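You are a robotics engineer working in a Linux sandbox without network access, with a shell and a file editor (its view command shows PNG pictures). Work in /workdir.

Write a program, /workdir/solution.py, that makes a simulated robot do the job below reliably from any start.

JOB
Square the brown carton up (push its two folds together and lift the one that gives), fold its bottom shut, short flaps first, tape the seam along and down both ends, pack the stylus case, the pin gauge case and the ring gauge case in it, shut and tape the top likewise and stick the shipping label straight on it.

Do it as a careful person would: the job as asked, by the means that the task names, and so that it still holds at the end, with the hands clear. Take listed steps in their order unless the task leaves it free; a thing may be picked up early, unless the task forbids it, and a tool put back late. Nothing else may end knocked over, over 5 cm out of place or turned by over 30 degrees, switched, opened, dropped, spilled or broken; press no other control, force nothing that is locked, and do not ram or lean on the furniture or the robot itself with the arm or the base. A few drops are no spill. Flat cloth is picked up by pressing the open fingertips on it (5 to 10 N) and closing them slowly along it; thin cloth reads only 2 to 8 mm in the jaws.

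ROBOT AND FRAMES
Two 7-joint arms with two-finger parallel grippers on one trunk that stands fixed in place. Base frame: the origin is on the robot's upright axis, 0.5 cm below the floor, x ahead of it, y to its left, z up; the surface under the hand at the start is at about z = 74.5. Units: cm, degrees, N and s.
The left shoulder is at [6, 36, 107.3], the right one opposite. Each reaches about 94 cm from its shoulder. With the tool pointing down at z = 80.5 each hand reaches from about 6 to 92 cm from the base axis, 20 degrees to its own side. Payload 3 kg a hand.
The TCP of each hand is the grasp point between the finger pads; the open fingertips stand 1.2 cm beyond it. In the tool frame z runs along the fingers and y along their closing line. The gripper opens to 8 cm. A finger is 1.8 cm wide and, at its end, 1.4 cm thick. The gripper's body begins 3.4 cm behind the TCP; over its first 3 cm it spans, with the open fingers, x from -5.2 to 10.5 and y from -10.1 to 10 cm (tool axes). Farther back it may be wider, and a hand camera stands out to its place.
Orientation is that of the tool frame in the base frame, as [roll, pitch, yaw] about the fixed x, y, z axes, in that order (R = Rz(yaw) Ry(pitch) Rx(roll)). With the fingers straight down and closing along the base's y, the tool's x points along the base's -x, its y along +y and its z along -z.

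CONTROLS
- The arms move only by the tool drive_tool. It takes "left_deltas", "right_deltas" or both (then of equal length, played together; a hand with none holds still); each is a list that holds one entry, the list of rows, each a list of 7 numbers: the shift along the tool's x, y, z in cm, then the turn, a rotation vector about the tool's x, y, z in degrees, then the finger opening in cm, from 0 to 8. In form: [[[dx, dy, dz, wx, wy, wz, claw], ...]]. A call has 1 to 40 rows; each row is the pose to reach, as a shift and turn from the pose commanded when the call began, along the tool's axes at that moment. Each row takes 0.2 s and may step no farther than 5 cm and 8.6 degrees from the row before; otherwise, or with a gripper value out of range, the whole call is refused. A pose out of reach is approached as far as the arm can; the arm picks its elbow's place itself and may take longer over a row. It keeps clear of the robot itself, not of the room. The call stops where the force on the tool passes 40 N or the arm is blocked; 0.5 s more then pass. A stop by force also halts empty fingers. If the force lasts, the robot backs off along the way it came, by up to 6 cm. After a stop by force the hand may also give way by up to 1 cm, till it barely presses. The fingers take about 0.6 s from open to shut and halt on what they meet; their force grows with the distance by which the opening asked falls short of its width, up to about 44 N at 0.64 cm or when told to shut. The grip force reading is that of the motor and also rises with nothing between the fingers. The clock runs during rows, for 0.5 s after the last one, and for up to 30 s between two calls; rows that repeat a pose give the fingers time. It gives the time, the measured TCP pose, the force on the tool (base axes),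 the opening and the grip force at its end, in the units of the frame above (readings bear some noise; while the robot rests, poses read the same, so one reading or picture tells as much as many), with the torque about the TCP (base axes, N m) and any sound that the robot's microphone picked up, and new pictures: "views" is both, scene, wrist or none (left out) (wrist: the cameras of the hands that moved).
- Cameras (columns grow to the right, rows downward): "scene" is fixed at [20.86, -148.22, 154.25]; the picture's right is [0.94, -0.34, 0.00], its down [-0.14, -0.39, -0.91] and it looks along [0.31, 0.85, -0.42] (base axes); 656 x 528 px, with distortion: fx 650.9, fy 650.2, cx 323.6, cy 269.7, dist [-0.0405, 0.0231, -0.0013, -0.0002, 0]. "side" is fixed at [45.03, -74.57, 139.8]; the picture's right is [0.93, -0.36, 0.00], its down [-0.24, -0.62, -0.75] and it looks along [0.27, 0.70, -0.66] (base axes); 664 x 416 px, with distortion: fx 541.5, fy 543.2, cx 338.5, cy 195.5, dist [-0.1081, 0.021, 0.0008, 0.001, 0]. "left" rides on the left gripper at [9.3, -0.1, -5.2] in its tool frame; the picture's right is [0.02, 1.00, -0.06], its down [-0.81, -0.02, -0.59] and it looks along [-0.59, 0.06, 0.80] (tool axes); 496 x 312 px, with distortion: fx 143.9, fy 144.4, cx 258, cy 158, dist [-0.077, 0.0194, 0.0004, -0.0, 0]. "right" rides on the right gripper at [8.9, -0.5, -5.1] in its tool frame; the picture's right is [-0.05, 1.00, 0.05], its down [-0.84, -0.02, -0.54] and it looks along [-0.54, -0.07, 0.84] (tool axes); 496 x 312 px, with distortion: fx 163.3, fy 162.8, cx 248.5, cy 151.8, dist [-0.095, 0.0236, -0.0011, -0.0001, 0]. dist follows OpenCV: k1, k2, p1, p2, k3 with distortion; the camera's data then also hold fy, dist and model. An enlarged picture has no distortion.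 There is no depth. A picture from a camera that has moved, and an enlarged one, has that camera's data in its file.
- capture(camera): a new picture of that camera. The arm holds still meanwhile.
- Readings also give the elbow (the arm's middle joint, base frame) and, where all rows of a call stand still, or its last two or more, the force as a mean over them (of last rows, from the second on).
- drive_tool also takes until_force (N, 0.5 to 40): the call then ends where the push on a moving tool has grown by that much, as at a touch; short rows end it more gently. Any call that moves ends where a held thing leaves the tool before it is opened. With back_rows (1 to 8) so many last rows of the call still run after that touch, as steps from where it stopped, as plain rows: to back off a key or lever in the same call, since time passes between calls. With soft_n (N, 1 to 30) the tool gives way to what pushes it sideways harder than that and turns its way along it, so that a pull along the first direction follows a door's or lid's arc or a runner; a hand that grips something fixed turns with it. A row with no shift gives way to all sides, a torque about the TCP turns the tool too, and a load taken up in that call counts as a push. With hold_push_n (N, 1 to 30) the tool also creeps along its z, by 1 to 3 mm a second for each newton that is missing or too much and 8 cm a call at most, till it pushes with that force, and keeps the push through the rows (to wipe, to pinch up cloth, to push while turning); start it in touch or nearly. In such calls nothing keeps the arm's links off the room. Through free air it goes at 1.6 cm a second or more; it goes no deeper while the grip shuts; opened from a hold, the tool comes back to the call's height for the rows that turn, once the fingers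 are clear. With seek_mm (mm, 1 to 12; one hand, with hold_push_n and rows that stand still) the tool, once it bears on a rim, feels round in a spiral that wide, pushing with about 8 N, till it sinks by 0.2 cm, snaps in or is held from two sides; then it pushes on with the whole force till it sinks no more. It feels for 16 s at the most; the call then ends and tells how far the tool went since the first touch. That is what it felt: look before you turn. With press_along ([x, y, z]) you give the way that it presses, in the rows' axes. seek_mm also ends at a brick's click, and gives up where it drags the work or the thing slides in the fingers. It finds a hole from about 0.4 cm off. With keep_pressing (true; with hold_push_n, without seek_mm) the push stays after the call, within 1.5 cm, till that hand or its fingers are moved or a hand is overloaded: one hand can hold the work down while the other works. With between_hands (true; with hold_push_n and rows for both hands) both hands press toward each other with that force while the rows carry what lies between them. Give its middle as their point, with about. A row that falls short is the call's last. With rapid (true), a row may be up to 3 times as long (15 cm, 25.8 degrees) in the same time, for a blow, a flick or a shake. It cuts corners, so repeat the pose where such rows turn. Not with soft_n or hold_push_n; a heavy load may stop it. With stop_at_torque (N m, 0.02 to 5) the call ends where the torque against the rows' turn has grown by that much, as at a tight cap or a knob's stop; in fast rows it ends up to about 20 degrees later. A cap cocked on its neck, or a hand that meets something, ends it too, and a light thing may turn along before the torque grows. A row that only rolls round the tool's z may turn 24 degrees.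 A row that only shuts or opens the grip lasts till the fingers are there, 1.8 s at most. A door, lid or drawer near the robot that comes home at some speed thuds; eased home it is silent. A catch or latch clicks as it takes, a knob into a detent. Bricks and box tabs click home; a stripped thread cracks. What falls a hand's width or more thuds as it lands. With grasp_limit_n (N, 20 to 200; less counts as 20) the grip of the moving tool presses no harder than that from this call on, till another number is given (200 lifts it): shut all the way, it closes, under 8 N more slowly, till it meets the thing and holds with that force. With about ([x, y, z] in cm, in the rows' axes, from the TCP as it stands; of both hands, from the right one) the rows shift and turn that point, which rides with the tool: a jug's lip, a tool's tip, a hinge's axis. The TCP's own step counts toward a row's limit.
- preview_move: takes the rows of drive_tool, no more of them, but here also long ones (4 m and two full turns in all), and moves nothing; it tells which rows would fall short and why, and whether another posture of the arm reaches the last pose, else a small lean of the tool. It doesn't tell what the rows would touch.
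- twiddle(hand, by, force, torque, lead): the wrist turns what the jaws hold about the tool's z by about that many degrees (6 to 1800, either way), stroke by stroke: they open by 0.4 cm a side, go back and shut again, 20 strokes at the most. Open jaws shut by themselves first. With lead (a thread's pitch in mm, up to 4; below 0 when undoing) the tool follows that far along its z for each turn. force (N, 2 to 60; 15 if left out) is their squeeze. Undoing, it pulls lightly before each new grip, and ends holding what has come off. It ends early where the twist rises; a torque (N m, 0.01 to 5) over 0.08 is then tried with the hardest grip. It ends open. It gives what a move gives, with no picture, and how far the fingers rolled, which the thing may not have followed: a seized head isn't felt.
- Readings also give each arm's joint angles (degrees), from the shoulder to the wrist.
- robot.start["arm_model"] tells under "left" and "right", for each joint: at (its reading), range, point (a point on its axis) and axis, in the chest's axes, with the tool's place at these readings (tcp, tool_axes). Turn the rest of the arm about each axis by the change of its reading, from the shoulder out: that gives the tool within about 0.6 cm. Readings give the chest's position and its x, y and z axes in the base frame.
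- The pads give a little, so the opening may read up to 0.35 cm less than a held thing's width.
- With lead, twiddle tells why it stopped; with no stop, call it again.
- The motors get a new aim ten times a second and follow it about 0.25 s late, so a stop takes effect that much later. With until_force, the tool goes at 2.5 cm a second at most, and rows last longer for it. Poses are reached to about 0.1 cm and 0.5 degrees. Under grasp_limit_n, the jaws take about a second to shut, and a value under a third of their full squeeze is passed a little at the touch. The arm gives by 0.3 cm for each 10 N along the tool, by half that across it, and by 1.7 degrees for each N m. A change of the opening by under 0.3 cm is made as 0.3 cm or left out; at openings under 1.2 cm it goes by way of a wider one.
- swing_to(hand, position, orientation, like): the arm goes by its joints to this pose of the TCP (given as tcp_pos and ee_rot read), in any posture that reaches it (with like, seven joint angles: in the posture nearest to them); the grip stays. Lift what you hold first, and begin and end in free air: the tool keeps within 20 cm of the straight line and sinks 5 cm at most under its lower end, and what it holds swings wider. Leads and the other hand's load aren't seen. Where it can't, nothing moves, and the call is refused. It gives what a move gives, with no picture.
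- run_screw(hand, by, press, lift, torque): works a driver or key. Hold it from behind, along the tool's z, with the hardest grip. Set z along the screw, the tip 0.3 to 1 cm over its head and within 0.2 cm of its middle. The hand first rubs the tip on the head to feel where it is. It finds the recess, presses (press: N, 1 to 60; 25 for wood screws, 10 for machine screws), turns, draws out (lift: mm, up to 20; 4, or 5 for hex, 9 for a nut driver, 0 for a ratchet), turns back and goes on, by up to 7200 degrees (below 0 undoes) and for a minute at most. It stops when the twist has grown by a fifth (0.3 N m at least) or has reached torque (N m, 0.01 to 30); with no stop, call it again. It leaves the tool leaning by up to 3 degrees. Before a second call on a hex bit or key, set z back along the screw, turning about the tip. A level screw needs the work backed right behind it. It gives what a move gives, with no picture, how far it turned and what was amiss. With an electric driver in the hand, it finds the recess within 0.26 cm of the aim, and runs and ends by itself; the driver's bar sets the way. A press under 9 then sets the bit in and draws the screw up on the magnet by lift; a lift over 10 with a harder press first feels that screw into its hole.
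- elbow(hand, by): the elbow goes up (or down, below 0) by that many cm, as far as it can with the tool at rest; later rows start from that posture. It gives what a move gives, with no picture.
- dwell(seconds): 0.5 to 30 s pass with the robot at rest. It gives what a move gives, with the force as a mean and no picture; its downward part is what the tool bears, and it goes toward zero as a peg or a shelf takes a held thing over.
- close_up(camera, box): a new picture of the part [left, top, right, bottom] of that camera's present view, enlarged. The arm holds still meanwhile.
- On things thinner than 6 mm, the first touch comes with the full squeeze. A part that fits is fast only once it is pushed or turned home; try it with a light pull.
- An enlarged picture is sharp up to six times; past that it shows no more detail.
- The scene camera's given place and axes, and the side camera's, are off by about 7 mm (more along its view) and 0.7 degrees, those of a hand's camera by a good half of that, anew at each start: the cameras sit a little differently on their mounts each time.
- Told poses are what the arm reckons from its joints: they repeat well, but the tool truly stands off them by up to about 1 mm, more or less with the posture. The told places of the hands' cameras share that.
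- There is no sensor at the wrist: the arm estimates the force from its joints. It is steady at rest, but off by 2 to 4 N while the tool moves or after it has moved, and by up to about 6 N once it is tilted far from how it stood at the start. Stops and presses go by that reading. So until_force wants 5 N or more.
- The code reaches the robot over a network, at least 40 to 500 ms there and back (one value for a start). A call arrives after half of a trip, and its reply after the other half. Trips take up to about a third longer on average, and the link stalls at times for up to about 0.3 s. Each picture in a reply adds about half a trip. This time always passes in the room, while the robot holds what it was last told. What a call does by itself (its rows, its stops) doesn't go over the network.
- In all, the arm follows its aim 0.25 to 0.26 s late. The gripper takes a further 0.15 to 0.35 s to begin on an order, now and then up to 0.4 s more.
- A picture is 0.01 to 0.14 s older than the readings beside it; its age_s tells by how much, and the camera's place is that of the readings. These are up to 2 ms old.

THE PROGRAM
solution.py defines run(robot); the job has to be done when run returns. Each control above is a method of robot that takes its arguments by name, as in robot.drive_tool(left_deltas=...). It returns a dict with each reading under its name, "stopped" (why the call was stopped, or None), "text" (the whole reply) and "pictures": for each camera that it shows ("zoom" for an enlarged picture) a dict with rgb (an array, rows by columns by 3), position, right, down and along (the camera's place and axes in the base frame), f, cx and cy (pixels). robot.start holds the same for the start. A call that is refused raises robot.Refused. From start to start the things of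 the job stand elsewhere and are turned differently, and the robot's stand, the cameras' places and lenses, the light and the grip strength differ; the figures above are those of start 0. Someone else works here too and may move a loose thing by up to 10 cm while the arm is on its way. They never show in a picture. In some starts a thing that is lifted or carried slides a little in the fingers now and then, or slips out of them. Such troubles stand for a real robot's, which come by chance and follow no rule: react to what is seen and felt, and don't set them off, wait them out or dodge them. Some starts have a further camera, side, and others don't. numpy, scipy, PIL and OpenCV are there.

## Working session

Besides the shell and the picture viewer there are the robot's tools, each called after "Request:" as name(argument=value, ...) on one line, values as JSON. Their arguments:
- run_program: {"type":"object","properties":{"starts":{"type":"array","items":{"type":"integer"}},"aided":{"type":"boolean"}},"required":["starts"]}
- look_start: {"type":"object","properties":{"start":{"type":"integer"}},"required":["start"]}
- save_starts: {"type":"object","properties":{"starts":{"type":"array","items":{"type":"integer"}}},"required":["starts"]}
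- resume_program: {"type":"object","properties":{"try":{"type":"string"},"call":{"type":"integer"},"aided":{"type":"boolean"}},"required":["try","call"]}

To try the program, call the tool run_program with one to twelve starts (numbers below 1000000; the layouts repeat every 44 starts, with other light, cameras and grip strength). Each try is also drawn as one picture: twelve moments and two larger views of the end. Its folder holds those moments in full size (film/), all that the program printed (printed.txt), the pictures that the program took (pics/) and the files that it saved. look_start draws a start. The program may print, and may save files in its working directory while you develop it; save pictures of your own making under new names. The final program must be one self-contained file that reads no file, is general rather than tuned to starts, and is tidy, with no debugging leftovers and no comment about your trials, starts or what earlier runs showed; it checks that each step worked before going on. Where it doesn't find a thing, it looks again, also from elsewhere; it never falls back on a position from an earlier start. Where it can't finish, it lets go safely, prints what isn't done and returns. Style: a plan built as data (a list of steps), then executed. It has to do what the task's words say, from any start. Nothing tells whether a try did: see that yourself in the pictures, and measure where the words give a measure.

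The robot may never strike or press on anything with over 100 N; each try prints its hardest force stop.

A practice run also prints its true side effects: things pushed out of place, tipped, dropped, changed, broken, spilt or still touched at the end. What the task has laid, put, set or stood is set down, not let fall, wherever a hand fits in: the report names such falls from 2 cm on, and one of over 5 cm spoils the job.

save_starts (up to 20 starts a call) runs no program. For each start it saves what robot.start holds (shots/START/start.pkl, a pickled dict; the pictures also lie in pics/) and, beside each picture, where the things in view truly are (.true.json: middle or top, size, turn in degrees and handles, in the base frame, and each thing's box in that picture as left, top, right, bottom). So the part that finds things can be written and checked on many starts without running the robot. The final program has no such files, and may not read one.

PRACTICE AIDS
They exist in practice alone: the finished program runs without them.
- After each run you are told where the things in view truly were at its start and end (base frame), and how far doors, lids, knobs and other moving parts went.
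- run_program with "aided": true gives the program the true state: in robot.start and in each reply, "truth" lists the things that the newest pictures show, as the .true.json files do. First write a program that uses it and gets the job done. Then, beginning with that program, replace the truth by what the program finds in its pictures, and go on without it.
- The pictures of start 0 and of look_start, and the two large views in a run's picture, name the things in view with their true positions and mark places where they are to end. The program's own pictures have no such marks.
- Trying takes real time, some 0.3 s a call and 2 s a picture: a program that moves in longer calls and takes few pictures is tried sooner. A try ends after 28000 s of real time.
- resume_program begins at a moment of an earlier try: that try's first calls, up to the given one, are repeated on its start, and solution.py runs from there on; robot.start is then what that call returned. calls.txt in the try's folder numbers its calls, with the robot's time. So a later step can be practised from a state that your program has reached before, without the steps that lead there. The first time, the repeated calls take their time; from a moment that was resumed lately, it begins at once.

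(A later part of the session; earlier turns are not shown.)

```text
truly, at the start (base frame, cm): brown carton middle [72.9, -9.8, 74.7], turned -176.0 degrees; stylus case middle [53.8, 7.1, 75.7], turned -9.0 degrees; brown carton inside top [72.7, -5.8, 82.4], turned -176.0 degrees; pin gauge case middle [66.2, 27.3, 75.9], turned 84.0 degrees; ring gauge case middle [78.8, 11.3, 76.0], turned 79.0 degrees; shipping label middle [82.6, 28.8, 82.0], turned -56.0 degrees; brown carton back top flap middle [58.5, -19.3, 75.6], turned to 0.0 degrees (shut 90.0, open 0.0); brown carton back wall middle [57.9, -10.8, 75.6], turned to 178.0 degrees (shut 90.0, open 0.0); brown carton right top flap middle [56.4, -19.0, 74.9], turned to -0.0 degrees (shut 90.0, open 0.0); brown carton right wall middle [55.8, -11.0, 74.9], turned to 2.0 degrees (shut 90.0, open 0.0); brown carton front top flap middle [73.5, -18.3, 74.7], turned to 0.0 degrees (shut 90.0, open 0.0); brown carton left top flap middle [75.6, -17.7, 75.3], turned to 0.0 degrees (shut 90.0, open 0.0); yellow lead plug middle [61.4, 52.0, 75.2], turned -109.0 degrees; brown carton left wall middle [75.1, -9.7, 75.3], turned to 2.0 degrees (shut 90.0, open 0.0); brown carton back bottom flap middle [57.4, -2.4, 75.6], turned to 0.0 degrees (shut 90.0, open 0.0); brown carton right bottom flap middle [55.3, -2.9, 74.9], turned to -0.0 degrees (shut 90.0, open 0.0)
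truly, at the end (base frame, cm): brown carton middle [61.4, -15.7, 79.3], turned -170.0 degrees; stylus case middle [64.5, -5.9, 76.5], turned 98.0 degrees; brown carton inside top [60.0, -8.1, 75.3], turned -170.0 degrees; pin gauge case middle [55.1, -6.8, 76.6], turned -78.0 degrees; ring gauge case middle [59.6, -4.0, 76.6], turned 100.0 degrees; shipping label middle [59.7, -11.0, 84.2], turned -80.0 degrees; brown carton back top flap middle [59.3, -4.3, 84.0], turned to 90.2 degrees (shut 90.0, open 0.0); brown carton right top flap middle [54.1, -9.1, 83.6], turned to 89.9 degrees (shut 90.0, open 0.0); brown carton front top flap middle [60.7, -11.9, 84.0], turned to 90.3 degrees (shut 90.0, open 0.0); brown carton back wall middle [58.6, -0.5, 79.3], turned to 90.2 degrees (shut 90.0, open 0.0); brown carton right wall middle [50.3, -9.8, 79.3], turned to 89.8 degrees (shut 90.0, open 0.0)
truly, parts that move: brown carton back top flap turns from 90 (shut) to 0 (open) degrees: 0 at the start, -138 to 90.3 on the way, 90.2 at the end; brown carton back wall turns from 90 (shut) to 0 (open) degrees: 178 at the start, 45 to 178 on the way, 90.2 at the end; brown carton right top flap turns from 90 (shut) to 0 (open) degrees: -0 at the start, -138 to 109.9 on the way, 89.9 at the end; brown carton right wall turns from 90 (shut) to 0 (open) degrees: 2 at the start, 2 to 135 on the way, 89.8 at the end; brown carton front top flap turns from 90 (shut) to 0 (open) degrees: 0 at the start, -135.5 to 90.3 on the way, 90.3 at the end; brown carton left top flap turns from 90 (shut) to 0 (open) degrees: 0 at the start, -137.7 to 109.1 on the way, 89.9 at the end; brown carton left wall turns from 90 (shut) to 0 (open) degrees: 2 at the start, 2 to 135 on the way,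 89.8 at the end; brown carton back bottom flap turns from 90 (shut) to 0 (open) degrees: 0 at the start, 0 to 90.3 on the way, 90 at the end
Could not clear room for the work: stopped in row 15 (left hand): the held thing left the tool; the commanded pose is now the measured one.

start 17: the program ran to its end; ended at 2466 s after 2273 calls; force stops 0; side effects: none; picture: runs/120_start17/film.png
truly, at the start (base frame, cm): brown carton middle [68.4, -15.3, 74.1], turned -76.0 degrees; stylus case middle [80.5, 3.4, 75.2], turned -82.0 degrees; brown carton inside top [64.5, -16.3, 81.8], turned -76.0 degrees; pin gauge case middle [62.0, -1.5, 75.3], turned 166.0 degrees; ring gauge case middle [61.7, 11.4, 75.4], turned 7.0 degrees; shipping label middle [88.2, 16.2, 81.5], turned -72.0 degrees; brown carton back bottom flap middle [63.7, -31.9, 75.0], turned to 0.0 degrees (shut 90.0, open 0.0); brown carton front bottom flap middle [60.2, -17.3, 74.1], turned to 0.0 degrees (shut 90.0, open 0.0); brown carton left bottom flap middle [60.0, -15.1, 74.8], turned to 0.0 degrees (shut 90.0, open 0.0); brown carton right bottom flap middle [64.7, -34.0, 74.4], turned to -0.0 degrees (shut 90.0, open 0.0); brown carton back wall middle [71.9, -29.9, 75.0], turned to 178.0 degrees (shut 90.0, open 0.0); brown carton left wall middle [67.8, -13.1, 74.8], turned to 2.0 degrees (shut 90.0, open 0.0); brown carton right wall middle [72.5, -32.1, 74.4], turned to 2.0 degrees (shut 90.0, open 0.0); brown carton left top flap middle [75.6, -11.2, 74.8], turned to 0.0 degrees (shut 90.0, open 0.0); brown carton back top flap middle [80.1, -27.9, 75.0], turned to 0.0 degrees (shut 90.0, open 0.0); brown carton front top flap middle [76.6, -13.3, 74.1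], turned to 0.0 degrees (shut 90.0, open 0.0)
truly, at the end (base frame, cm): brown carton middle [60.6, -2.5, 78.7], turned -42.0 degrees; stylus case middle [80.5, 3.4, 75.2], turned -82.0 degrees; brown carton inside top [55.5, -8.2, 74.7], turned -42.0 degrees; pin gauge case middle [40.1, 50.0, 75.3], turned 166.0 degrees; ring gauge case middle [52.1, 39.9, 75.4], turned 7.0 degrees; shipping label middle [88.2, 16.2, 81.5], turned -72.0 degrees; brown carton left top flap middle [45.2, 0.9, 83.5], turned to -82.5 degrees (shut 90.0, open 0.0); brown carton back top flap middle [47.9, -16.8, 83.9], turned to -82.2 degrees (shut 90.0, open 0.0); brown carton left wall middle [48.1, -1.6, 78.7], turned to 89.8 degrees (shut 90.0, open 0.0); brown carton front top flap middle [63.1, 0.3, 83.9], turned to -82.1 degrees (shut 90.0, open 0.0); brown carton back wall middle [50.4, -14.0, 78.7], turned to 90.2 degrees (shut 90.0, open 0.0)
truly, parts that move: brown carton back bottom flap turns from 90 (shut) to 0 (open) degrees: 0 at the start, -0.3 to 90.3 on the way, 90.1 at the end; brown carton front bottom flap turns from 90 (shut) to 0 (open) degrees: 0 at the start, -0.5 to 90.3 on the way, 90.1 at the end; brown carton left bottom flap turns from 90 (shut) to 0 (open) degrees: 0 at the start, 0 to 107 on the way, 89.8 at the end; brown carton right bottom flap turns from 90 (shut) to 0 (open) degrees: -0 at the start, -4 to 109.7 on the way, 89.8 at the end; brown carton back wall turns from 90 (shut) to 0 (open) degrees: 178 at the start, 45 to 178 on the way, 90.2 at the end; brown carton left wall turns from 90 (shut) to 0 (open) degrees: 2 at the start, 2 to 135 on the way, 89.8 at the end; brown carton right wall turns from 90 (shut) to 0 (open) degrees: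 2 at the start, 2 to 135 on the way, 89.8 at the end; brown carton left top flap turns from 90 (shut) to 0 (open) degrees: 0 at the start, -139.9 to 0 on the way, -82.5 at the end
Could not clear room for the work: the stylus case could not be picked up.
Could not clear room for the work: the stylus case could not be picked up.
Could not clear room for the work: the stylus case could not be picked up.
Could not clear room for the work: the stylus case could not be picked up.
Could not clear room for the work: the stylus case could not be picked up.
Could not clear room for the work: the stylus case could not be picked up.
Could not pack the stylus case: the stylus case could not be picked up.
Could not pack the stylus case: the stylus case could not be picked up.
Could not pack the stylus case: the stylus case could not be picked up.
Could not pack the stylus case: the stylus case could not be picked up.
Could not pack the stylus case: the stylus case could not be picked up.
Could not pack the stylus case: the stylus case could not be picked up.
Not done: pack the stylus case; pack the pin gauge case; pack the ring gauge case; raise the top flaps; fold the short top flaps; fold the long top flaps; tape the top; put the tape gun back; peel the label off the feeder; stick the label on; press the label down; take the hands clear.

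start 18: the program ran to its end; ended at 1078 s after 600 calls; force stops 0; side effects: none; picture: runs/120_start18/film.png
truly, at the start (base frame, cm): stylus case middle [51.7, -2.2, 76.1], turned -75.0 degrees; brown carton inside top [63.8, -14.6, 82.5], turned -148.0 degrees; pin gauge case middle [68.0, 7.1, 76.3], turned -37.0 degrees; ring gauge case middle [77.4, 5.8, 76.4], turned -1.0 degrees; shipping label middle [72.4, 17.9, 82.3], turned -79.0 degrees; label feeder middle [74.9, 18.4, 78.5], turned -79.0 degrees; brown carton back wall middle [53.8, -26.4, 75.8], turned to 178.0 degrees (shut 90.0, open 0.0); brown carton right wall middle [51.6, -27.8, 75.2], turned to 2.0 degrees (shut 90.0, open 0.0); brown carton back bottom flap middle [49.0, -18.8, 75.8], turned to 0.0 degrees (shut 90.0, open 0.0); brown carton right bottom flap middle [47.0, -20.5, 75.2], turned to -0.0 degrees (shut 90.0, open 0.0); yellow lead plug middle [65.3, 37.4, 75.4], turned -175.0 degrees; brown carton back top flap middle [58.6, -34.1, 75.8], turned to 0.0 degrees (shut 90.0, open 0.0); brown carton right top flap middle [56.3, -35.1, 75.2], turned to -0.0 degrees (shut 90.0, open 0.0); brown carton left bottom flap middle [63.8, -9.9, 75.6], turned to 0.0 degrees (shut 90.0, open 0.0); brown carton front bottom flap middle [61.4, -10.9, 74.9], turned to 0.0 degrees (shut 90.0, open 0.0); brown carton left wall middle [68.4, -17.2, 75.6], turned to 2.0 degrees (shut 90.0, open 0.0)
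truly, at the end (base frame, cm): brown carton middle [59.7, -8.7, 87.5], turned -173.0 degrees; stylus case middle [52.5, 39.8, 76.1], turned -15.0 degrees; brown carton inside top [60.7, -16.2, 92.2], turned -173.0 degrees; pin gauge case middle [49.9, 25.8, 76.3], turned -7.0 degrees; ring gauge case middle [38.2, 52.1, 76.4], turned 89.0 degrees; shipping label middle [72.4, 18.0, 82.3], turned -80.0 degrees; brown carton front bottom flap middle [60.2, -12.4, 92.8], turned to 90.3 degrees (shut 90.0, open 0.0); brown carton right bottom flap middle [54.3, -17.0, 92.4], turned to 90.0 degrees (shut 90.0, open 0.0); brown carton back bottom flap middle [61.1, -20.0, 92.8], turned to 90.2 degrees (shut 90.0, open 0.0); brown carton back wall middle [61.5, -23.7, 87.5], turned to 90.3 degrees (shut 90.0, open 0.0); brown carton right wall middle [50.6, -17.5, 87.5], turned to 89.7 degrees (shut 90.0, open 0.0); brown carton left bottom flap middle [66.9, -15.4, 92.4], turned to 90.0 degrees (shut 90.0, open 0.0)
truly, parts that move: brown carton back wall turns from 90 (shut) to 0 (open) degrees: 178 at the start, 45 to 178 on the way, 90.3 at the end; brown carton right wall turns from 90 (shut) to 0 (open) degrees: 2 at the start, 2 to 135 on the way, 89.7 at the end; brown carton back bottom flap turns from 90 (shut) to 0 (open) degrees: 0 at the start, 0 to 90.3 on the way, 90.2 at the end; brown carton right bottom flap turns from 90 (shut) to 0 (open) degrees: -0 at the start, -4.1 to 108.6 on the way, 90 at the end; brown carton back top flap turns from 90 (shut) to 0 (open) degrees: 0 at the start, -0.3 to 3.6 on the way, 0.5 at the end; brown carton right top flap turns from 90 (shut) to 0 (open) degrees: -0 at the start, -0 to -0 on the way, -0 at the end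; brown carton left bottom flap turns from 90 (shut) to 0 (open) degrees: 0 at the start, 0 to 104.2 on the way, 90 at the end; brown carton front bottom flap turns from 90 (shut) to 0 (open) degrees: 0 at the start, -0.1 to 90.3 on the way, 90.3 at the end
Could not tape the bottom: stopped in row 15 (right hand): the held thing left the tool; the commanded pose is now the measured one.
Could not tape the bottom: stopped in row 15 (right hand): the held thing left the tool; the commanded pose is now the measured one.
Could not tape the bottom: the tape gun could not be picked up.
Could not tape the bottom: a pose is out of reach.
Could not tape the bottom: a pose is out of reach.
Could not tape the bottom: a pose is out of reach.
Not done: tape the bottom; put the tape gun back; turn the carton over; spread the top flaps; pack the stylus case; pack the pin gauge case; pack the ring gauge case; raise the top flaps; fold the short top flaps; fold the long top flaps; tape the top; put the tape gun back; peel the label off the feeder; stick the label on; press the label down; take the hands clear.

start 19: the program ran to its end; ended at 617 s after 280 calls; force stops 2, the hardest at 47 N; side effects: none; picture: runs/120_start19/film.png
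truly, at the start (base frame, cm): brown carton middle [53.3, -7.8, 74.9], turned -88.0 degrees; stylus case middle [73.3, 2.0, 76.0], turned -79.0 degrees; brown carton inside top [49.2, -7.9, 82.4], turned -88.0 degrees; pin gauge case middle [52.0, 21.4, 76.2], turned -42.0 degrees; ring gauge case middle [49.8, 10.9, 76.3], turned 65.0 degrees; shipping label middle [76.7, 23.8, 82.2], turned -106.0 degrees; brown carton back wall middle [53.8, -22.4, 75.8], turned to 178.0 degrees (shut 90.0, open 0.0); brown carton back bottom flap middle [45.4, -22.8, 75.8], turned to 0.0 degrees (shut 90.0, open 0.0); brown carton left wall middle [53.2, -6.2, 75.6], turned to 2.0 degrees (shut 90.0, open 0.0); brown carton right bottom flap middle [45.9, -24.3, 75.2], turned to -0.0 degrees (shut 90.0, open 0.0); brown carton back top flap middle [62.3, -22.1, 75.8], turned to 0.0 degrees (shut 90.0, open 0.0); brown carton left bottom flap middle [45.2, -6.5, 75.6], turned to 0.0 degrees (shut 90.0, open 0.0); brown carton front bottom flap middle [44.9, -8.1, 74.9], turned to 0.0 degrees (shut 90.0, open 0.0); brown carton left top flap middle [61.3, -5.9, 75.6], turned to 0.0 degrees (shut 90.0, open 0.0); brown carton front top flap middle [61.7, -7.5, 74.9], turned to 0.0 degrees (shut 90.0, open 0.0); label feeder middle [79.2, 23.1, 78.5], turned -106.0 degrees
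truly, at the end (base frame, cm): brown carton middle [50.9, 7.0, 79.6], turned -19.0 degrees; stylus case middle [66.4, 40.1, 76.0], turned 10.0 degrees; brown carton inside top [48.5, -0.1, 75.5], turned -19.0 degrees; pin gauge case middle [52.0, 40.1, 76.2], turned -12.0 degrees; ring gauge case middle [38.2, 50.0, 76.3], turned 154.0 degrees; shipping label middle [76.7, 23.8, 82.2], turned -106.0 degrees; brown carton left top flap middle [38.5, 3.3, 87.4], turned to -22.8 degrees (shut 90.0, open 0.0); brown carton front top flap middle [50.9, 6.9, 88.1], turned to 1.4 degrees (shut 90.0, open 0.0)
truly, parts that move: brown carton back wall turns from 90 (shut) to 0 (open) degrees: 178 at the start, 45 to 178 on the way, 90.2 at the end; brown carton back bottom flap turns from 90 (shut) to 0 (open) degrees: 0 at the start, 0 to 90.3 on the way, 90.2 at the end; brown carton left wall turns from 90 (shut) to 0 (open) degrees: 2 at the start, 2 to 135 on the way, 89.8 at the end; brown carton right bottom flap turns from 90 (shut) to 0 (open) degrees: -0 at the start, -3.2 to 106.8 on the way, 89.9 at the end; brown carton back top flap turns from 90 (shut) to 0 (open) degrees: 0 at the start, -0.5 to 7.8 on the way, 7.5 at the end; brown carton left bottom flap turns from 90 (shut) to 0 (open) degrees: 0 at the start, 0 to 107.6 on the way, 89.8 at the end; brown carton front bottom flap turns from 90 (shut) to 0 (open) degrees: 0 at the start, -0.2 to 90.3 on the way, 90.2 at the end; brown carton left top flap turns from 90 (shut) to 0 (open) degrees: 0 at the start, -43.5 to 0 on the way, -22.8 at the end
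Could not spread the top flaps: stopped in row 4 (left hand): the force on the tool passed its limit at 47 N (the readings are from after the stop); the commanded pose is now the measured one.
Could not step back: the carton does not stand as it should.
Could not step back: the carton does not stand as it should.
Could not step back: the carton does not stand as it should.
Not done: spread the top flaps; pack the stylus case; pack the pin gauge case; pack the ring gauge case; raise the top flaps; fold the short top flaps; fold the long top flaps; tape the top; put the tape gun back; peel the label off the feeder; stick the label on; press the label down; take the hands clear.

start 20: the program ran to its end; ended at 1254 s after 1231 calls; force stops 1, the hardest at 40 N; side effects: none; picture: runs/120_start20/film.png
truly, at the start (base frame, cm): brown carton middle [64.9, -5.0, 74.4], turned -82.0 degrees; stylus case middle [73.6, 11.6, 75.5], turned 71.0 degrees; brown carton inside top [60.4, -5.7, 82.3], turned -82.0 degrees; pin gauge case middle [47.7, 11.7, 75.7], turned -126.0 degrees; ring gauge case middle [53.5, 25.2, 75.8], turned 10.0 degrees; shipping label middle [68.1, 29.2, 81.7], turned -62.0 degrees; label feeder middle [70.4, 30.4, 78.0], turned -62.0 degrees; brown carton back wall middle [67.1, -20.3, 75.3], turned to 178.0 degrees (shut 90.0, open 0.0); brown carton back bottom flap middle [58.1, -21.5, 75.3], turned to 0.0 degrees (shut 90.0, open 0.0); brown carton right wall middle [67.3, -22.3, 74.7], turned to 2.0 degrees (shut 90.0, open 0.0); brown carton right bottom flap middle [58.8, -23.5, 74.7], turned to -0.0 degrees (shut 90.0, open 0.0); brown carton back top flap middle [76.0, -19.0, 75.3], turned to 0.0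 degrees (shut 90.0, open 0.0); brown carton right top flap middle [75.9, -21.1, 74.7], turned to -0.0 degrees (shut 90.0, open 0.0); yellow lead plug middle [58.3, 50.4, 74.9], turned 166.0 degrees; red tape gun middle [77.1, -42.7, 77.1], turned -15.0 degrees; brown carton front bottom flap middle [56.0, -6.3, 74.4], turned to 0.0 degrees (shut 90.0, open 0.0)
truly, at the end (base frame, cm): brown carton middle [62.9, -0.2, 79.5], turned -42.0 degrees; stylus case middle [73.6, 11.8, 75.5], turned 70.0 degrees; brown carton inside top [57.7, -6.1, 75.0], turned -42.0 degrees; pin gauge case middle [50.0, 39.9, 75.7], turned -37.0 degrees; ring gauge case middle [53.5, 25.2, 75.8], turned 10.0 degrees; shipping label middle [68.1, 29.2, 81.7], turned -62.0 degrees; brown carton left top flap middle [47.4, 3.1, 84.8], turned to -82.1 degrees (shut 90.0, open 0.0); brown carton back top flap middle [49.8, -14.8, 85.1], turned to -82.8 degrees (shut 90.0, open 0.0); brown carton left wall middle [50.3, 0.5, 79.5], turned to 89.8 degrees (shut 90.0, open 0.0); brown carton back wall middle [52.4, -12.0, 79.5], turned to 90.2 degrees (shut 90.0, open 0.0); brown carton front top flap middle [65.5, 2.6, 85.2], turned to -82.3 degrees (shut 90.0, open 0.0); brown carton right top flap middle [67.9, -15.3, 84.8], turned to -82.2 degrees (shut 90.0, open 0.0)
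truly, parts that move: brown carton back wall turns from 90 (shut) to 0 (open) degrees: 178 at the start, 45.2 to 178 on the way, 90.2 at the end; brown carton back bottom flap turns from 90 (shut) to 0 (open) degrees: 0 at the start, -0.5 to 90.3 on the way, 90.1 at the end; brown carton right wall turns from 90 (shut) to 0 (open) degrees: 2 at the start, 2 to 134.8 on the way, 89.8 at the end; brown carton right bottom flap turns from 90 (shut) to 0 (open) degrees: -0 at the start, -4 to 108.4 on the way, 89.8 at the end; brown carton back top flap turns from 90 (shut) to 0 (open) degrees: 0 at the start, -140 to 1.4 on the way, -82.8 at the end; brown carton right top flap turns from 90 (shut) to 0 (open) degrees: -0 at the start, -139.5 to -0 on the way, -82.2 at the end; brown carton front bottom flap turns from 90 (shut) to 0 (open) degrees: 0 at the start, -0.3 to 90.3 on the way, 90.1 at the end; brown carton left wall turns from 90 (shut) to 0 (open) degrees: 2 at the start, 2 to 134.8 on the way, 89.8 at the end
Could not pack the stylus case: the stylus case could not be picked up.
Could not pack the stylus case: the stylus case could not be picked up.
Could not pack the stylus case: the stylus case could not be picked up.
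Could not pack the stylus case: the stylus case could not be picked up.
Could not pack the stylus case: the stylus case could not be picked up.
Could not pack the stylus case: the stylus case could not be picked up.
Not done: pack the stylus case; pack the pin gauge case; pack the ring gauge case; raise the top flaps; fold the short top flaps; fold the long top flaps; tape the top; put the tape gun back; peel the label off the feeder; stick the label on; press the label down; take the hands clear.

start 22: the program ran to its end; ended at 1266 s after 479 calls; force stops 0; side effects: none; picture: runs/120_start22/film.png
truly, at the start (base frame, cm): brown carton middle [58.2, -10.5, 73.7], turned -82.0 degrees; stylus case middle [40.1, 20.8, 74.9], turned -40.0 degrees; brown carton inside top [54.3, -11.1, 80.3], turned -82.0 degrees; pin gauge case middle [67.1, 10.6, 75.1], turned 1.0 degrees; ring gauge case middle [55.0, 7.5, 75.2], turned 37.0 degrees; shipping label middle [70.3, 23.7, 81.1], turned -77.0 degrees; brown carton back wall middle [60.0, -23.1, 74.5], turned to 178.0 degrees (shut 90.0, open 0.0); brown carton back bottom flap middle [52.2, -24.2, 74.5], turned to 0.0 degrees (shut 90.0, open 0.0); brown carton right wall middle [60.3, -25.8, 73.9], turned to 2.0 degrees (shut 90.0, open 0.0); brown carton back top flap middle [67.7, -22.0, 74.5], turned to 0.0 degrees (shut 90.0, open 0.0); brown carton left wall middle [57.8, -7.9, 74.3], turned to 2.0 degrees (shut 90.0, open 0.0); brown carton right bottom flap middle [53.0, -26.8, 73.9], turned to -0.0 degrees (shut 90.0, open 0.0); brown carton right top flap middle [67.7, -24.7, 73.9], turned to -0.0 degrees (shut 90.0, open 0.0); brown carton front bottom flap middle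 [50.5, -11.6, 73.7], turned to 0.0 degrees (shut 90.0, open 0.0); brown carton left bottom flap middle [50.5, -8.9, 74.3], turned to 0.0 degrees (shut 90.0, open 0.0); brown carton front top flap middle [66.0, -9.4, 73.7], turned to 0.0 degrees (shut 90.0, open 0.0)
truly, at the end (base frame, cm): brown carton middle [59.5, -16.7, 78.3], turned -167.0 degrees; stylus case middle [63.5, -8.8, 75.6], turned 93.0 degrees; brown carton inside top [58.0, -10.3, 74.3], turned -167.0 degrees; pin gauge case middle [53.1, -10.1, 75.8], turned 103.0 degrees; ring gauge case middle [58.8, -7.7, 75.8], turned 92.0 degrees; shipping label middle [58.4, -12.0, 83.1], turned -77.0 degrees; brown carton right top flap middle [52.2, -11.6, 82.5], turned to 89.9 degrees (shut 90.0, open 0.0); brown carton back top flap middle [57.3, -7.1, 82.9], turned to 90.3 degrees (shut 90.0, open 0.0); brown carton front top flap middle [58.7, -13.5, 82.8], turned to 90.3 degrees (shut 90.0, open 0.0); brown carton back wall middle [56.5, -3.9, 78.3], turned to 90.1 degrees (shut 90.0, open 0.0); brown carton right wall middle [49.0, -12.4, 78.3], turned to 89.9 degrees (shut 90.0, open 0.0)
truly, parts that move: brown carton back wall turns from 90 (shut) to 0 (open) degrees: 178 at the start, 45 to 178 on the way, 90.1 at the end; brown carton back bottom flap turns from 90 (shut) to 0 (open) degrees: 0 at the start, 0 to 90.4 on the way, 90 at the end; brown carton right wall turns from 90 (shut) to 0 (open) degrees: 2 at the start, 2 to 135 on the way, 89.9 at the end; brown carton back top flap turns from 90 (shut) to 0 (open) degrees: 0 at the start, -139.4 to 90.4 on the way, 90.3 at the end; brown carton left wall turns from 90 (shut) to 0 (open) degrees: 2 at the start, 2 to 135 on the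 way, 89.9 at the end; brown carton right bottom flap turns from 90 (shut) to 0 (open) degrees: -0 at the start, -3.5 to 110.3 on the way, 89.6 at the end; brown carton right top flap turns from 90 (shut) to 0 (open) degrees: -0 at the start, -139.8 to 109.6 on the way, 89.9 at the end; brown carton front bottom flap turns from 90 (shut) to 0 (open) degrees: 0 at the start, -0.1 to 90.4 on the way, 90 at the end
Could not tape the bottom: stopped in row 12 (right hand): the held thing left the tool; the commanded pose is now the measured one.

start 24: the program ran to its end; ended at 1215 s after 470 calls; force stops 1, the hardest at 40 N; side effects: none; picture: runs/120_start24/film.png
truly, at the start (base frame, cm): brown carton middle [57.6, -20.1, 73.2], turned -111.0 degrees; stylus case middle [54.5, 2.7, 74.3], turned -138.0 degrees; brown carton inside top [53.7, -18.6, 80.9], turned -111.0 degrees; pin gauge case middle [78.5, 5.3, 74.5], turned -26.0 degrees; ring gauge case middle [56.5, 21.2, 74.6], turned 90.0 degrees; shipping label middle [74.1, 23.2, 80.6], turned -99.0 degrees; label feeder middle [76.6, 22.8, 76.8], turned -99.0 degrees; brown carton back bottom flap middle [44.2, -31.0, 74.1], turned to 0.0 degrees (shut 90.0, open 0.0); brown carton right bottom flap middle [43.9, -32.8, 73.5], turned to -0.0 degrees (shut 90.0, open 0.0); brown carton back wall middle [52.2, -34.0, 74.1], turned to 178.0 degrees (shut 90.0, open 0.0); brown carton right wall middle [51.5, -35.8, 73.5], turned to 2.0 degrees (shut 90.0, open 0.0); brown carton front bottom flap middle [49.6, -17.0, 73.2], turned to 0.0 degrees (shut 90.0, open 0.0); brown carton left bottom flap middle [50.6, -15.4, 73.9], turned to 0.0 degrees (shut 90.0, open 0.0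); yellow lead plug middle [65.1, 44.4, 73.7], turned 138.0 degrees; brown carton left wall middle [58.3, -18.3, 73.9], turned to 2.0 degrees (shut 90.0, open 0.0); brown carton back top flap middle [60.2, -37.1, 74.1], turned to 0.0 degrees (shut 90.0, open 0.0)
truly, at the end (base frame, cm): brown carton middle [59.0, -17.8, 78.0], turned -170.0 degrees; stylus case middle [63.7, -10.5, 75.1], turned -87.0 degrees; brown carton inside top [57.8, -10.2, 73.8], turned -170.0 degrees; pin gauge case middle [52.9, -11.3, 75.2], turned 102.0 degrees; ring gauge case middle [58.7, -8.7, 75.3], turned -174.0 degrees; shipping label middle [58.2, -12.9, 82.9], turned -80.0 degrees; brown carton back top flap middle [57.0, -6.4, 82.7], turned to 90.2 degrees (shut 90.0, open 0.0); brown carton right top flap middle [52.1, -11.1, 82.3], turned to 89.9 degrees (shut 90.0, open 0.0); brown carton front top flap middle [58.4, -14.0, 82.7], turned to 90.3 degrees (shut 90.0, open 0.0); brown carton back wall middle [56.4, -2.6, 78.0], turned to 90.3 degrees (shut 90.0, open 0.0); brown carton right wall middle [48.4, -11.8, 78.0], turned to 89.7 degrees (shut 90.0, open 0.0)
truly, parts that move: brown carton back bottom flap turns from 90 (shut) to 0 (open) degrees: 0 at the start, 0 to 90.3 on the way, 90 at the end; brown carton right bottom flap turns from 90 (shut) to 0 (open) degrees: -0 at the start, -3.9 to 109.4 on the way, 89.7 at the end; brown carton back wall turns from 90 (shut) to 0 (open) degrees: 178 at the start, 45 to 178 on the way, 90.3 at the end; brown carton right wall turns from 90 (shut) to 0 (open) degrees: 2 at the start, 2 to 135 on the way, 89.7 at the end; brown carton front bottom flap turns from 90 (shut) to 0 (open) degrees: 0 at the start, 0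 to 90.3 on the way, 90 at the end; brown carton left bottom flap turns from 90 (shut) to 0 (open) degrees: 0 at the start, 0 to 106.7 on the way, 89.7 at the end; brown carton left wall turns from 90 (shut) to 0 (open) degrees: 2 at the start, 2 to 135 on the way, 89.7 at the end; brown carton back top flap turns from 90 (shut) to 0 (open) degrees: 0 at the start, -139.8 to 90.3 on the way, 90.2 at the end
Could not pack the stylus case: stopped in row 4 (left hand): the held thing left the tool; the commanded pose is now the measured one.
```

```bash
cd /workdir; for d in runs/120_*; do echo "$(basename $d): $(grep '^==' $d/log.txt | tail -2 | head -1) | $(grep -c '^!!' $d/log.txt) failures"; done
```

```text
120_start13: == 22 take the hands clear (call 441) | 0 failures
120_start14: == 22 take the hands clear (call 430) | 0 failures
120_start15: == 8 put the tape gun back (call 404) | 10 failures
120_start16: == 22 take the hands clear (call 451) | 1 failures
120_start17: == 11 pack the stylus case (call 2101) | 12 failures
120_start18: == 7 tape the bottom (call 581) | 6 failures
120_start19: == 10 spread the top flaps (call 232) | 1 failures
120_start20: == 11 pack the stylus case (call 1065) | 6 failures
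120_start22: == 22 take the hands clear (call 477) | 1 failures
120_start24: == 22 take the hands clear (call 468) | 1 failures
```

```bash
cd /workdir && ls && ls -d */ | head -50 && cat sm.sh lg.sh && wc src/*.py
```

```text
__pycache__
build.py
dev
ex.sh
last.sh
lg.sh
mont.py
pics
runs
see.sh
shots
sm.sh
solution.py
sq.sh
src
start0
xp.sh
__pycache__/
dev/
pics/
runs/
shots/
src/
start0/
#!/bin/bash
# sm.sh RUN [n] : per start the last step and the n lines before each failure
for D in $(ls -d /workdir/runs/$1* | sort -V); do echo "### $(basename $D): $(grep '^==' $D/log.txt | tail -1)"; grep -B${2:-3} '^!!' $D/log.txt | cut -c1-${3:-230}; done
#!/bin/bash
# lg.sh [run-prefix] [tail n] : log of a run + montage of its last fits/peeks in /tmp/m.png
D=$(ls -d /workdir/runs/${1}* | sort -V | tail -1); echo $D; tail -${2:-200} $D/log.txt | cut -c1-260; cat $D/printed.txt
   135    483   3350 src/10_geom.py
   171   1017   8716 src/20_rig.py
   151   1050   7025 src/25_shapes.py
   218   1422  11223 src/30_vision.py
   148   1011   7765 src/40_find.py
   279   2327  14987 src/45_ways.py
   108    721   5911 src/50_bench.py
   426   2843  23371 src/60_job.py
   408   2508  21800 src/70_steps.py
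    60    251   2381 src/90_plan.py
  2104  13633 106529 total
```

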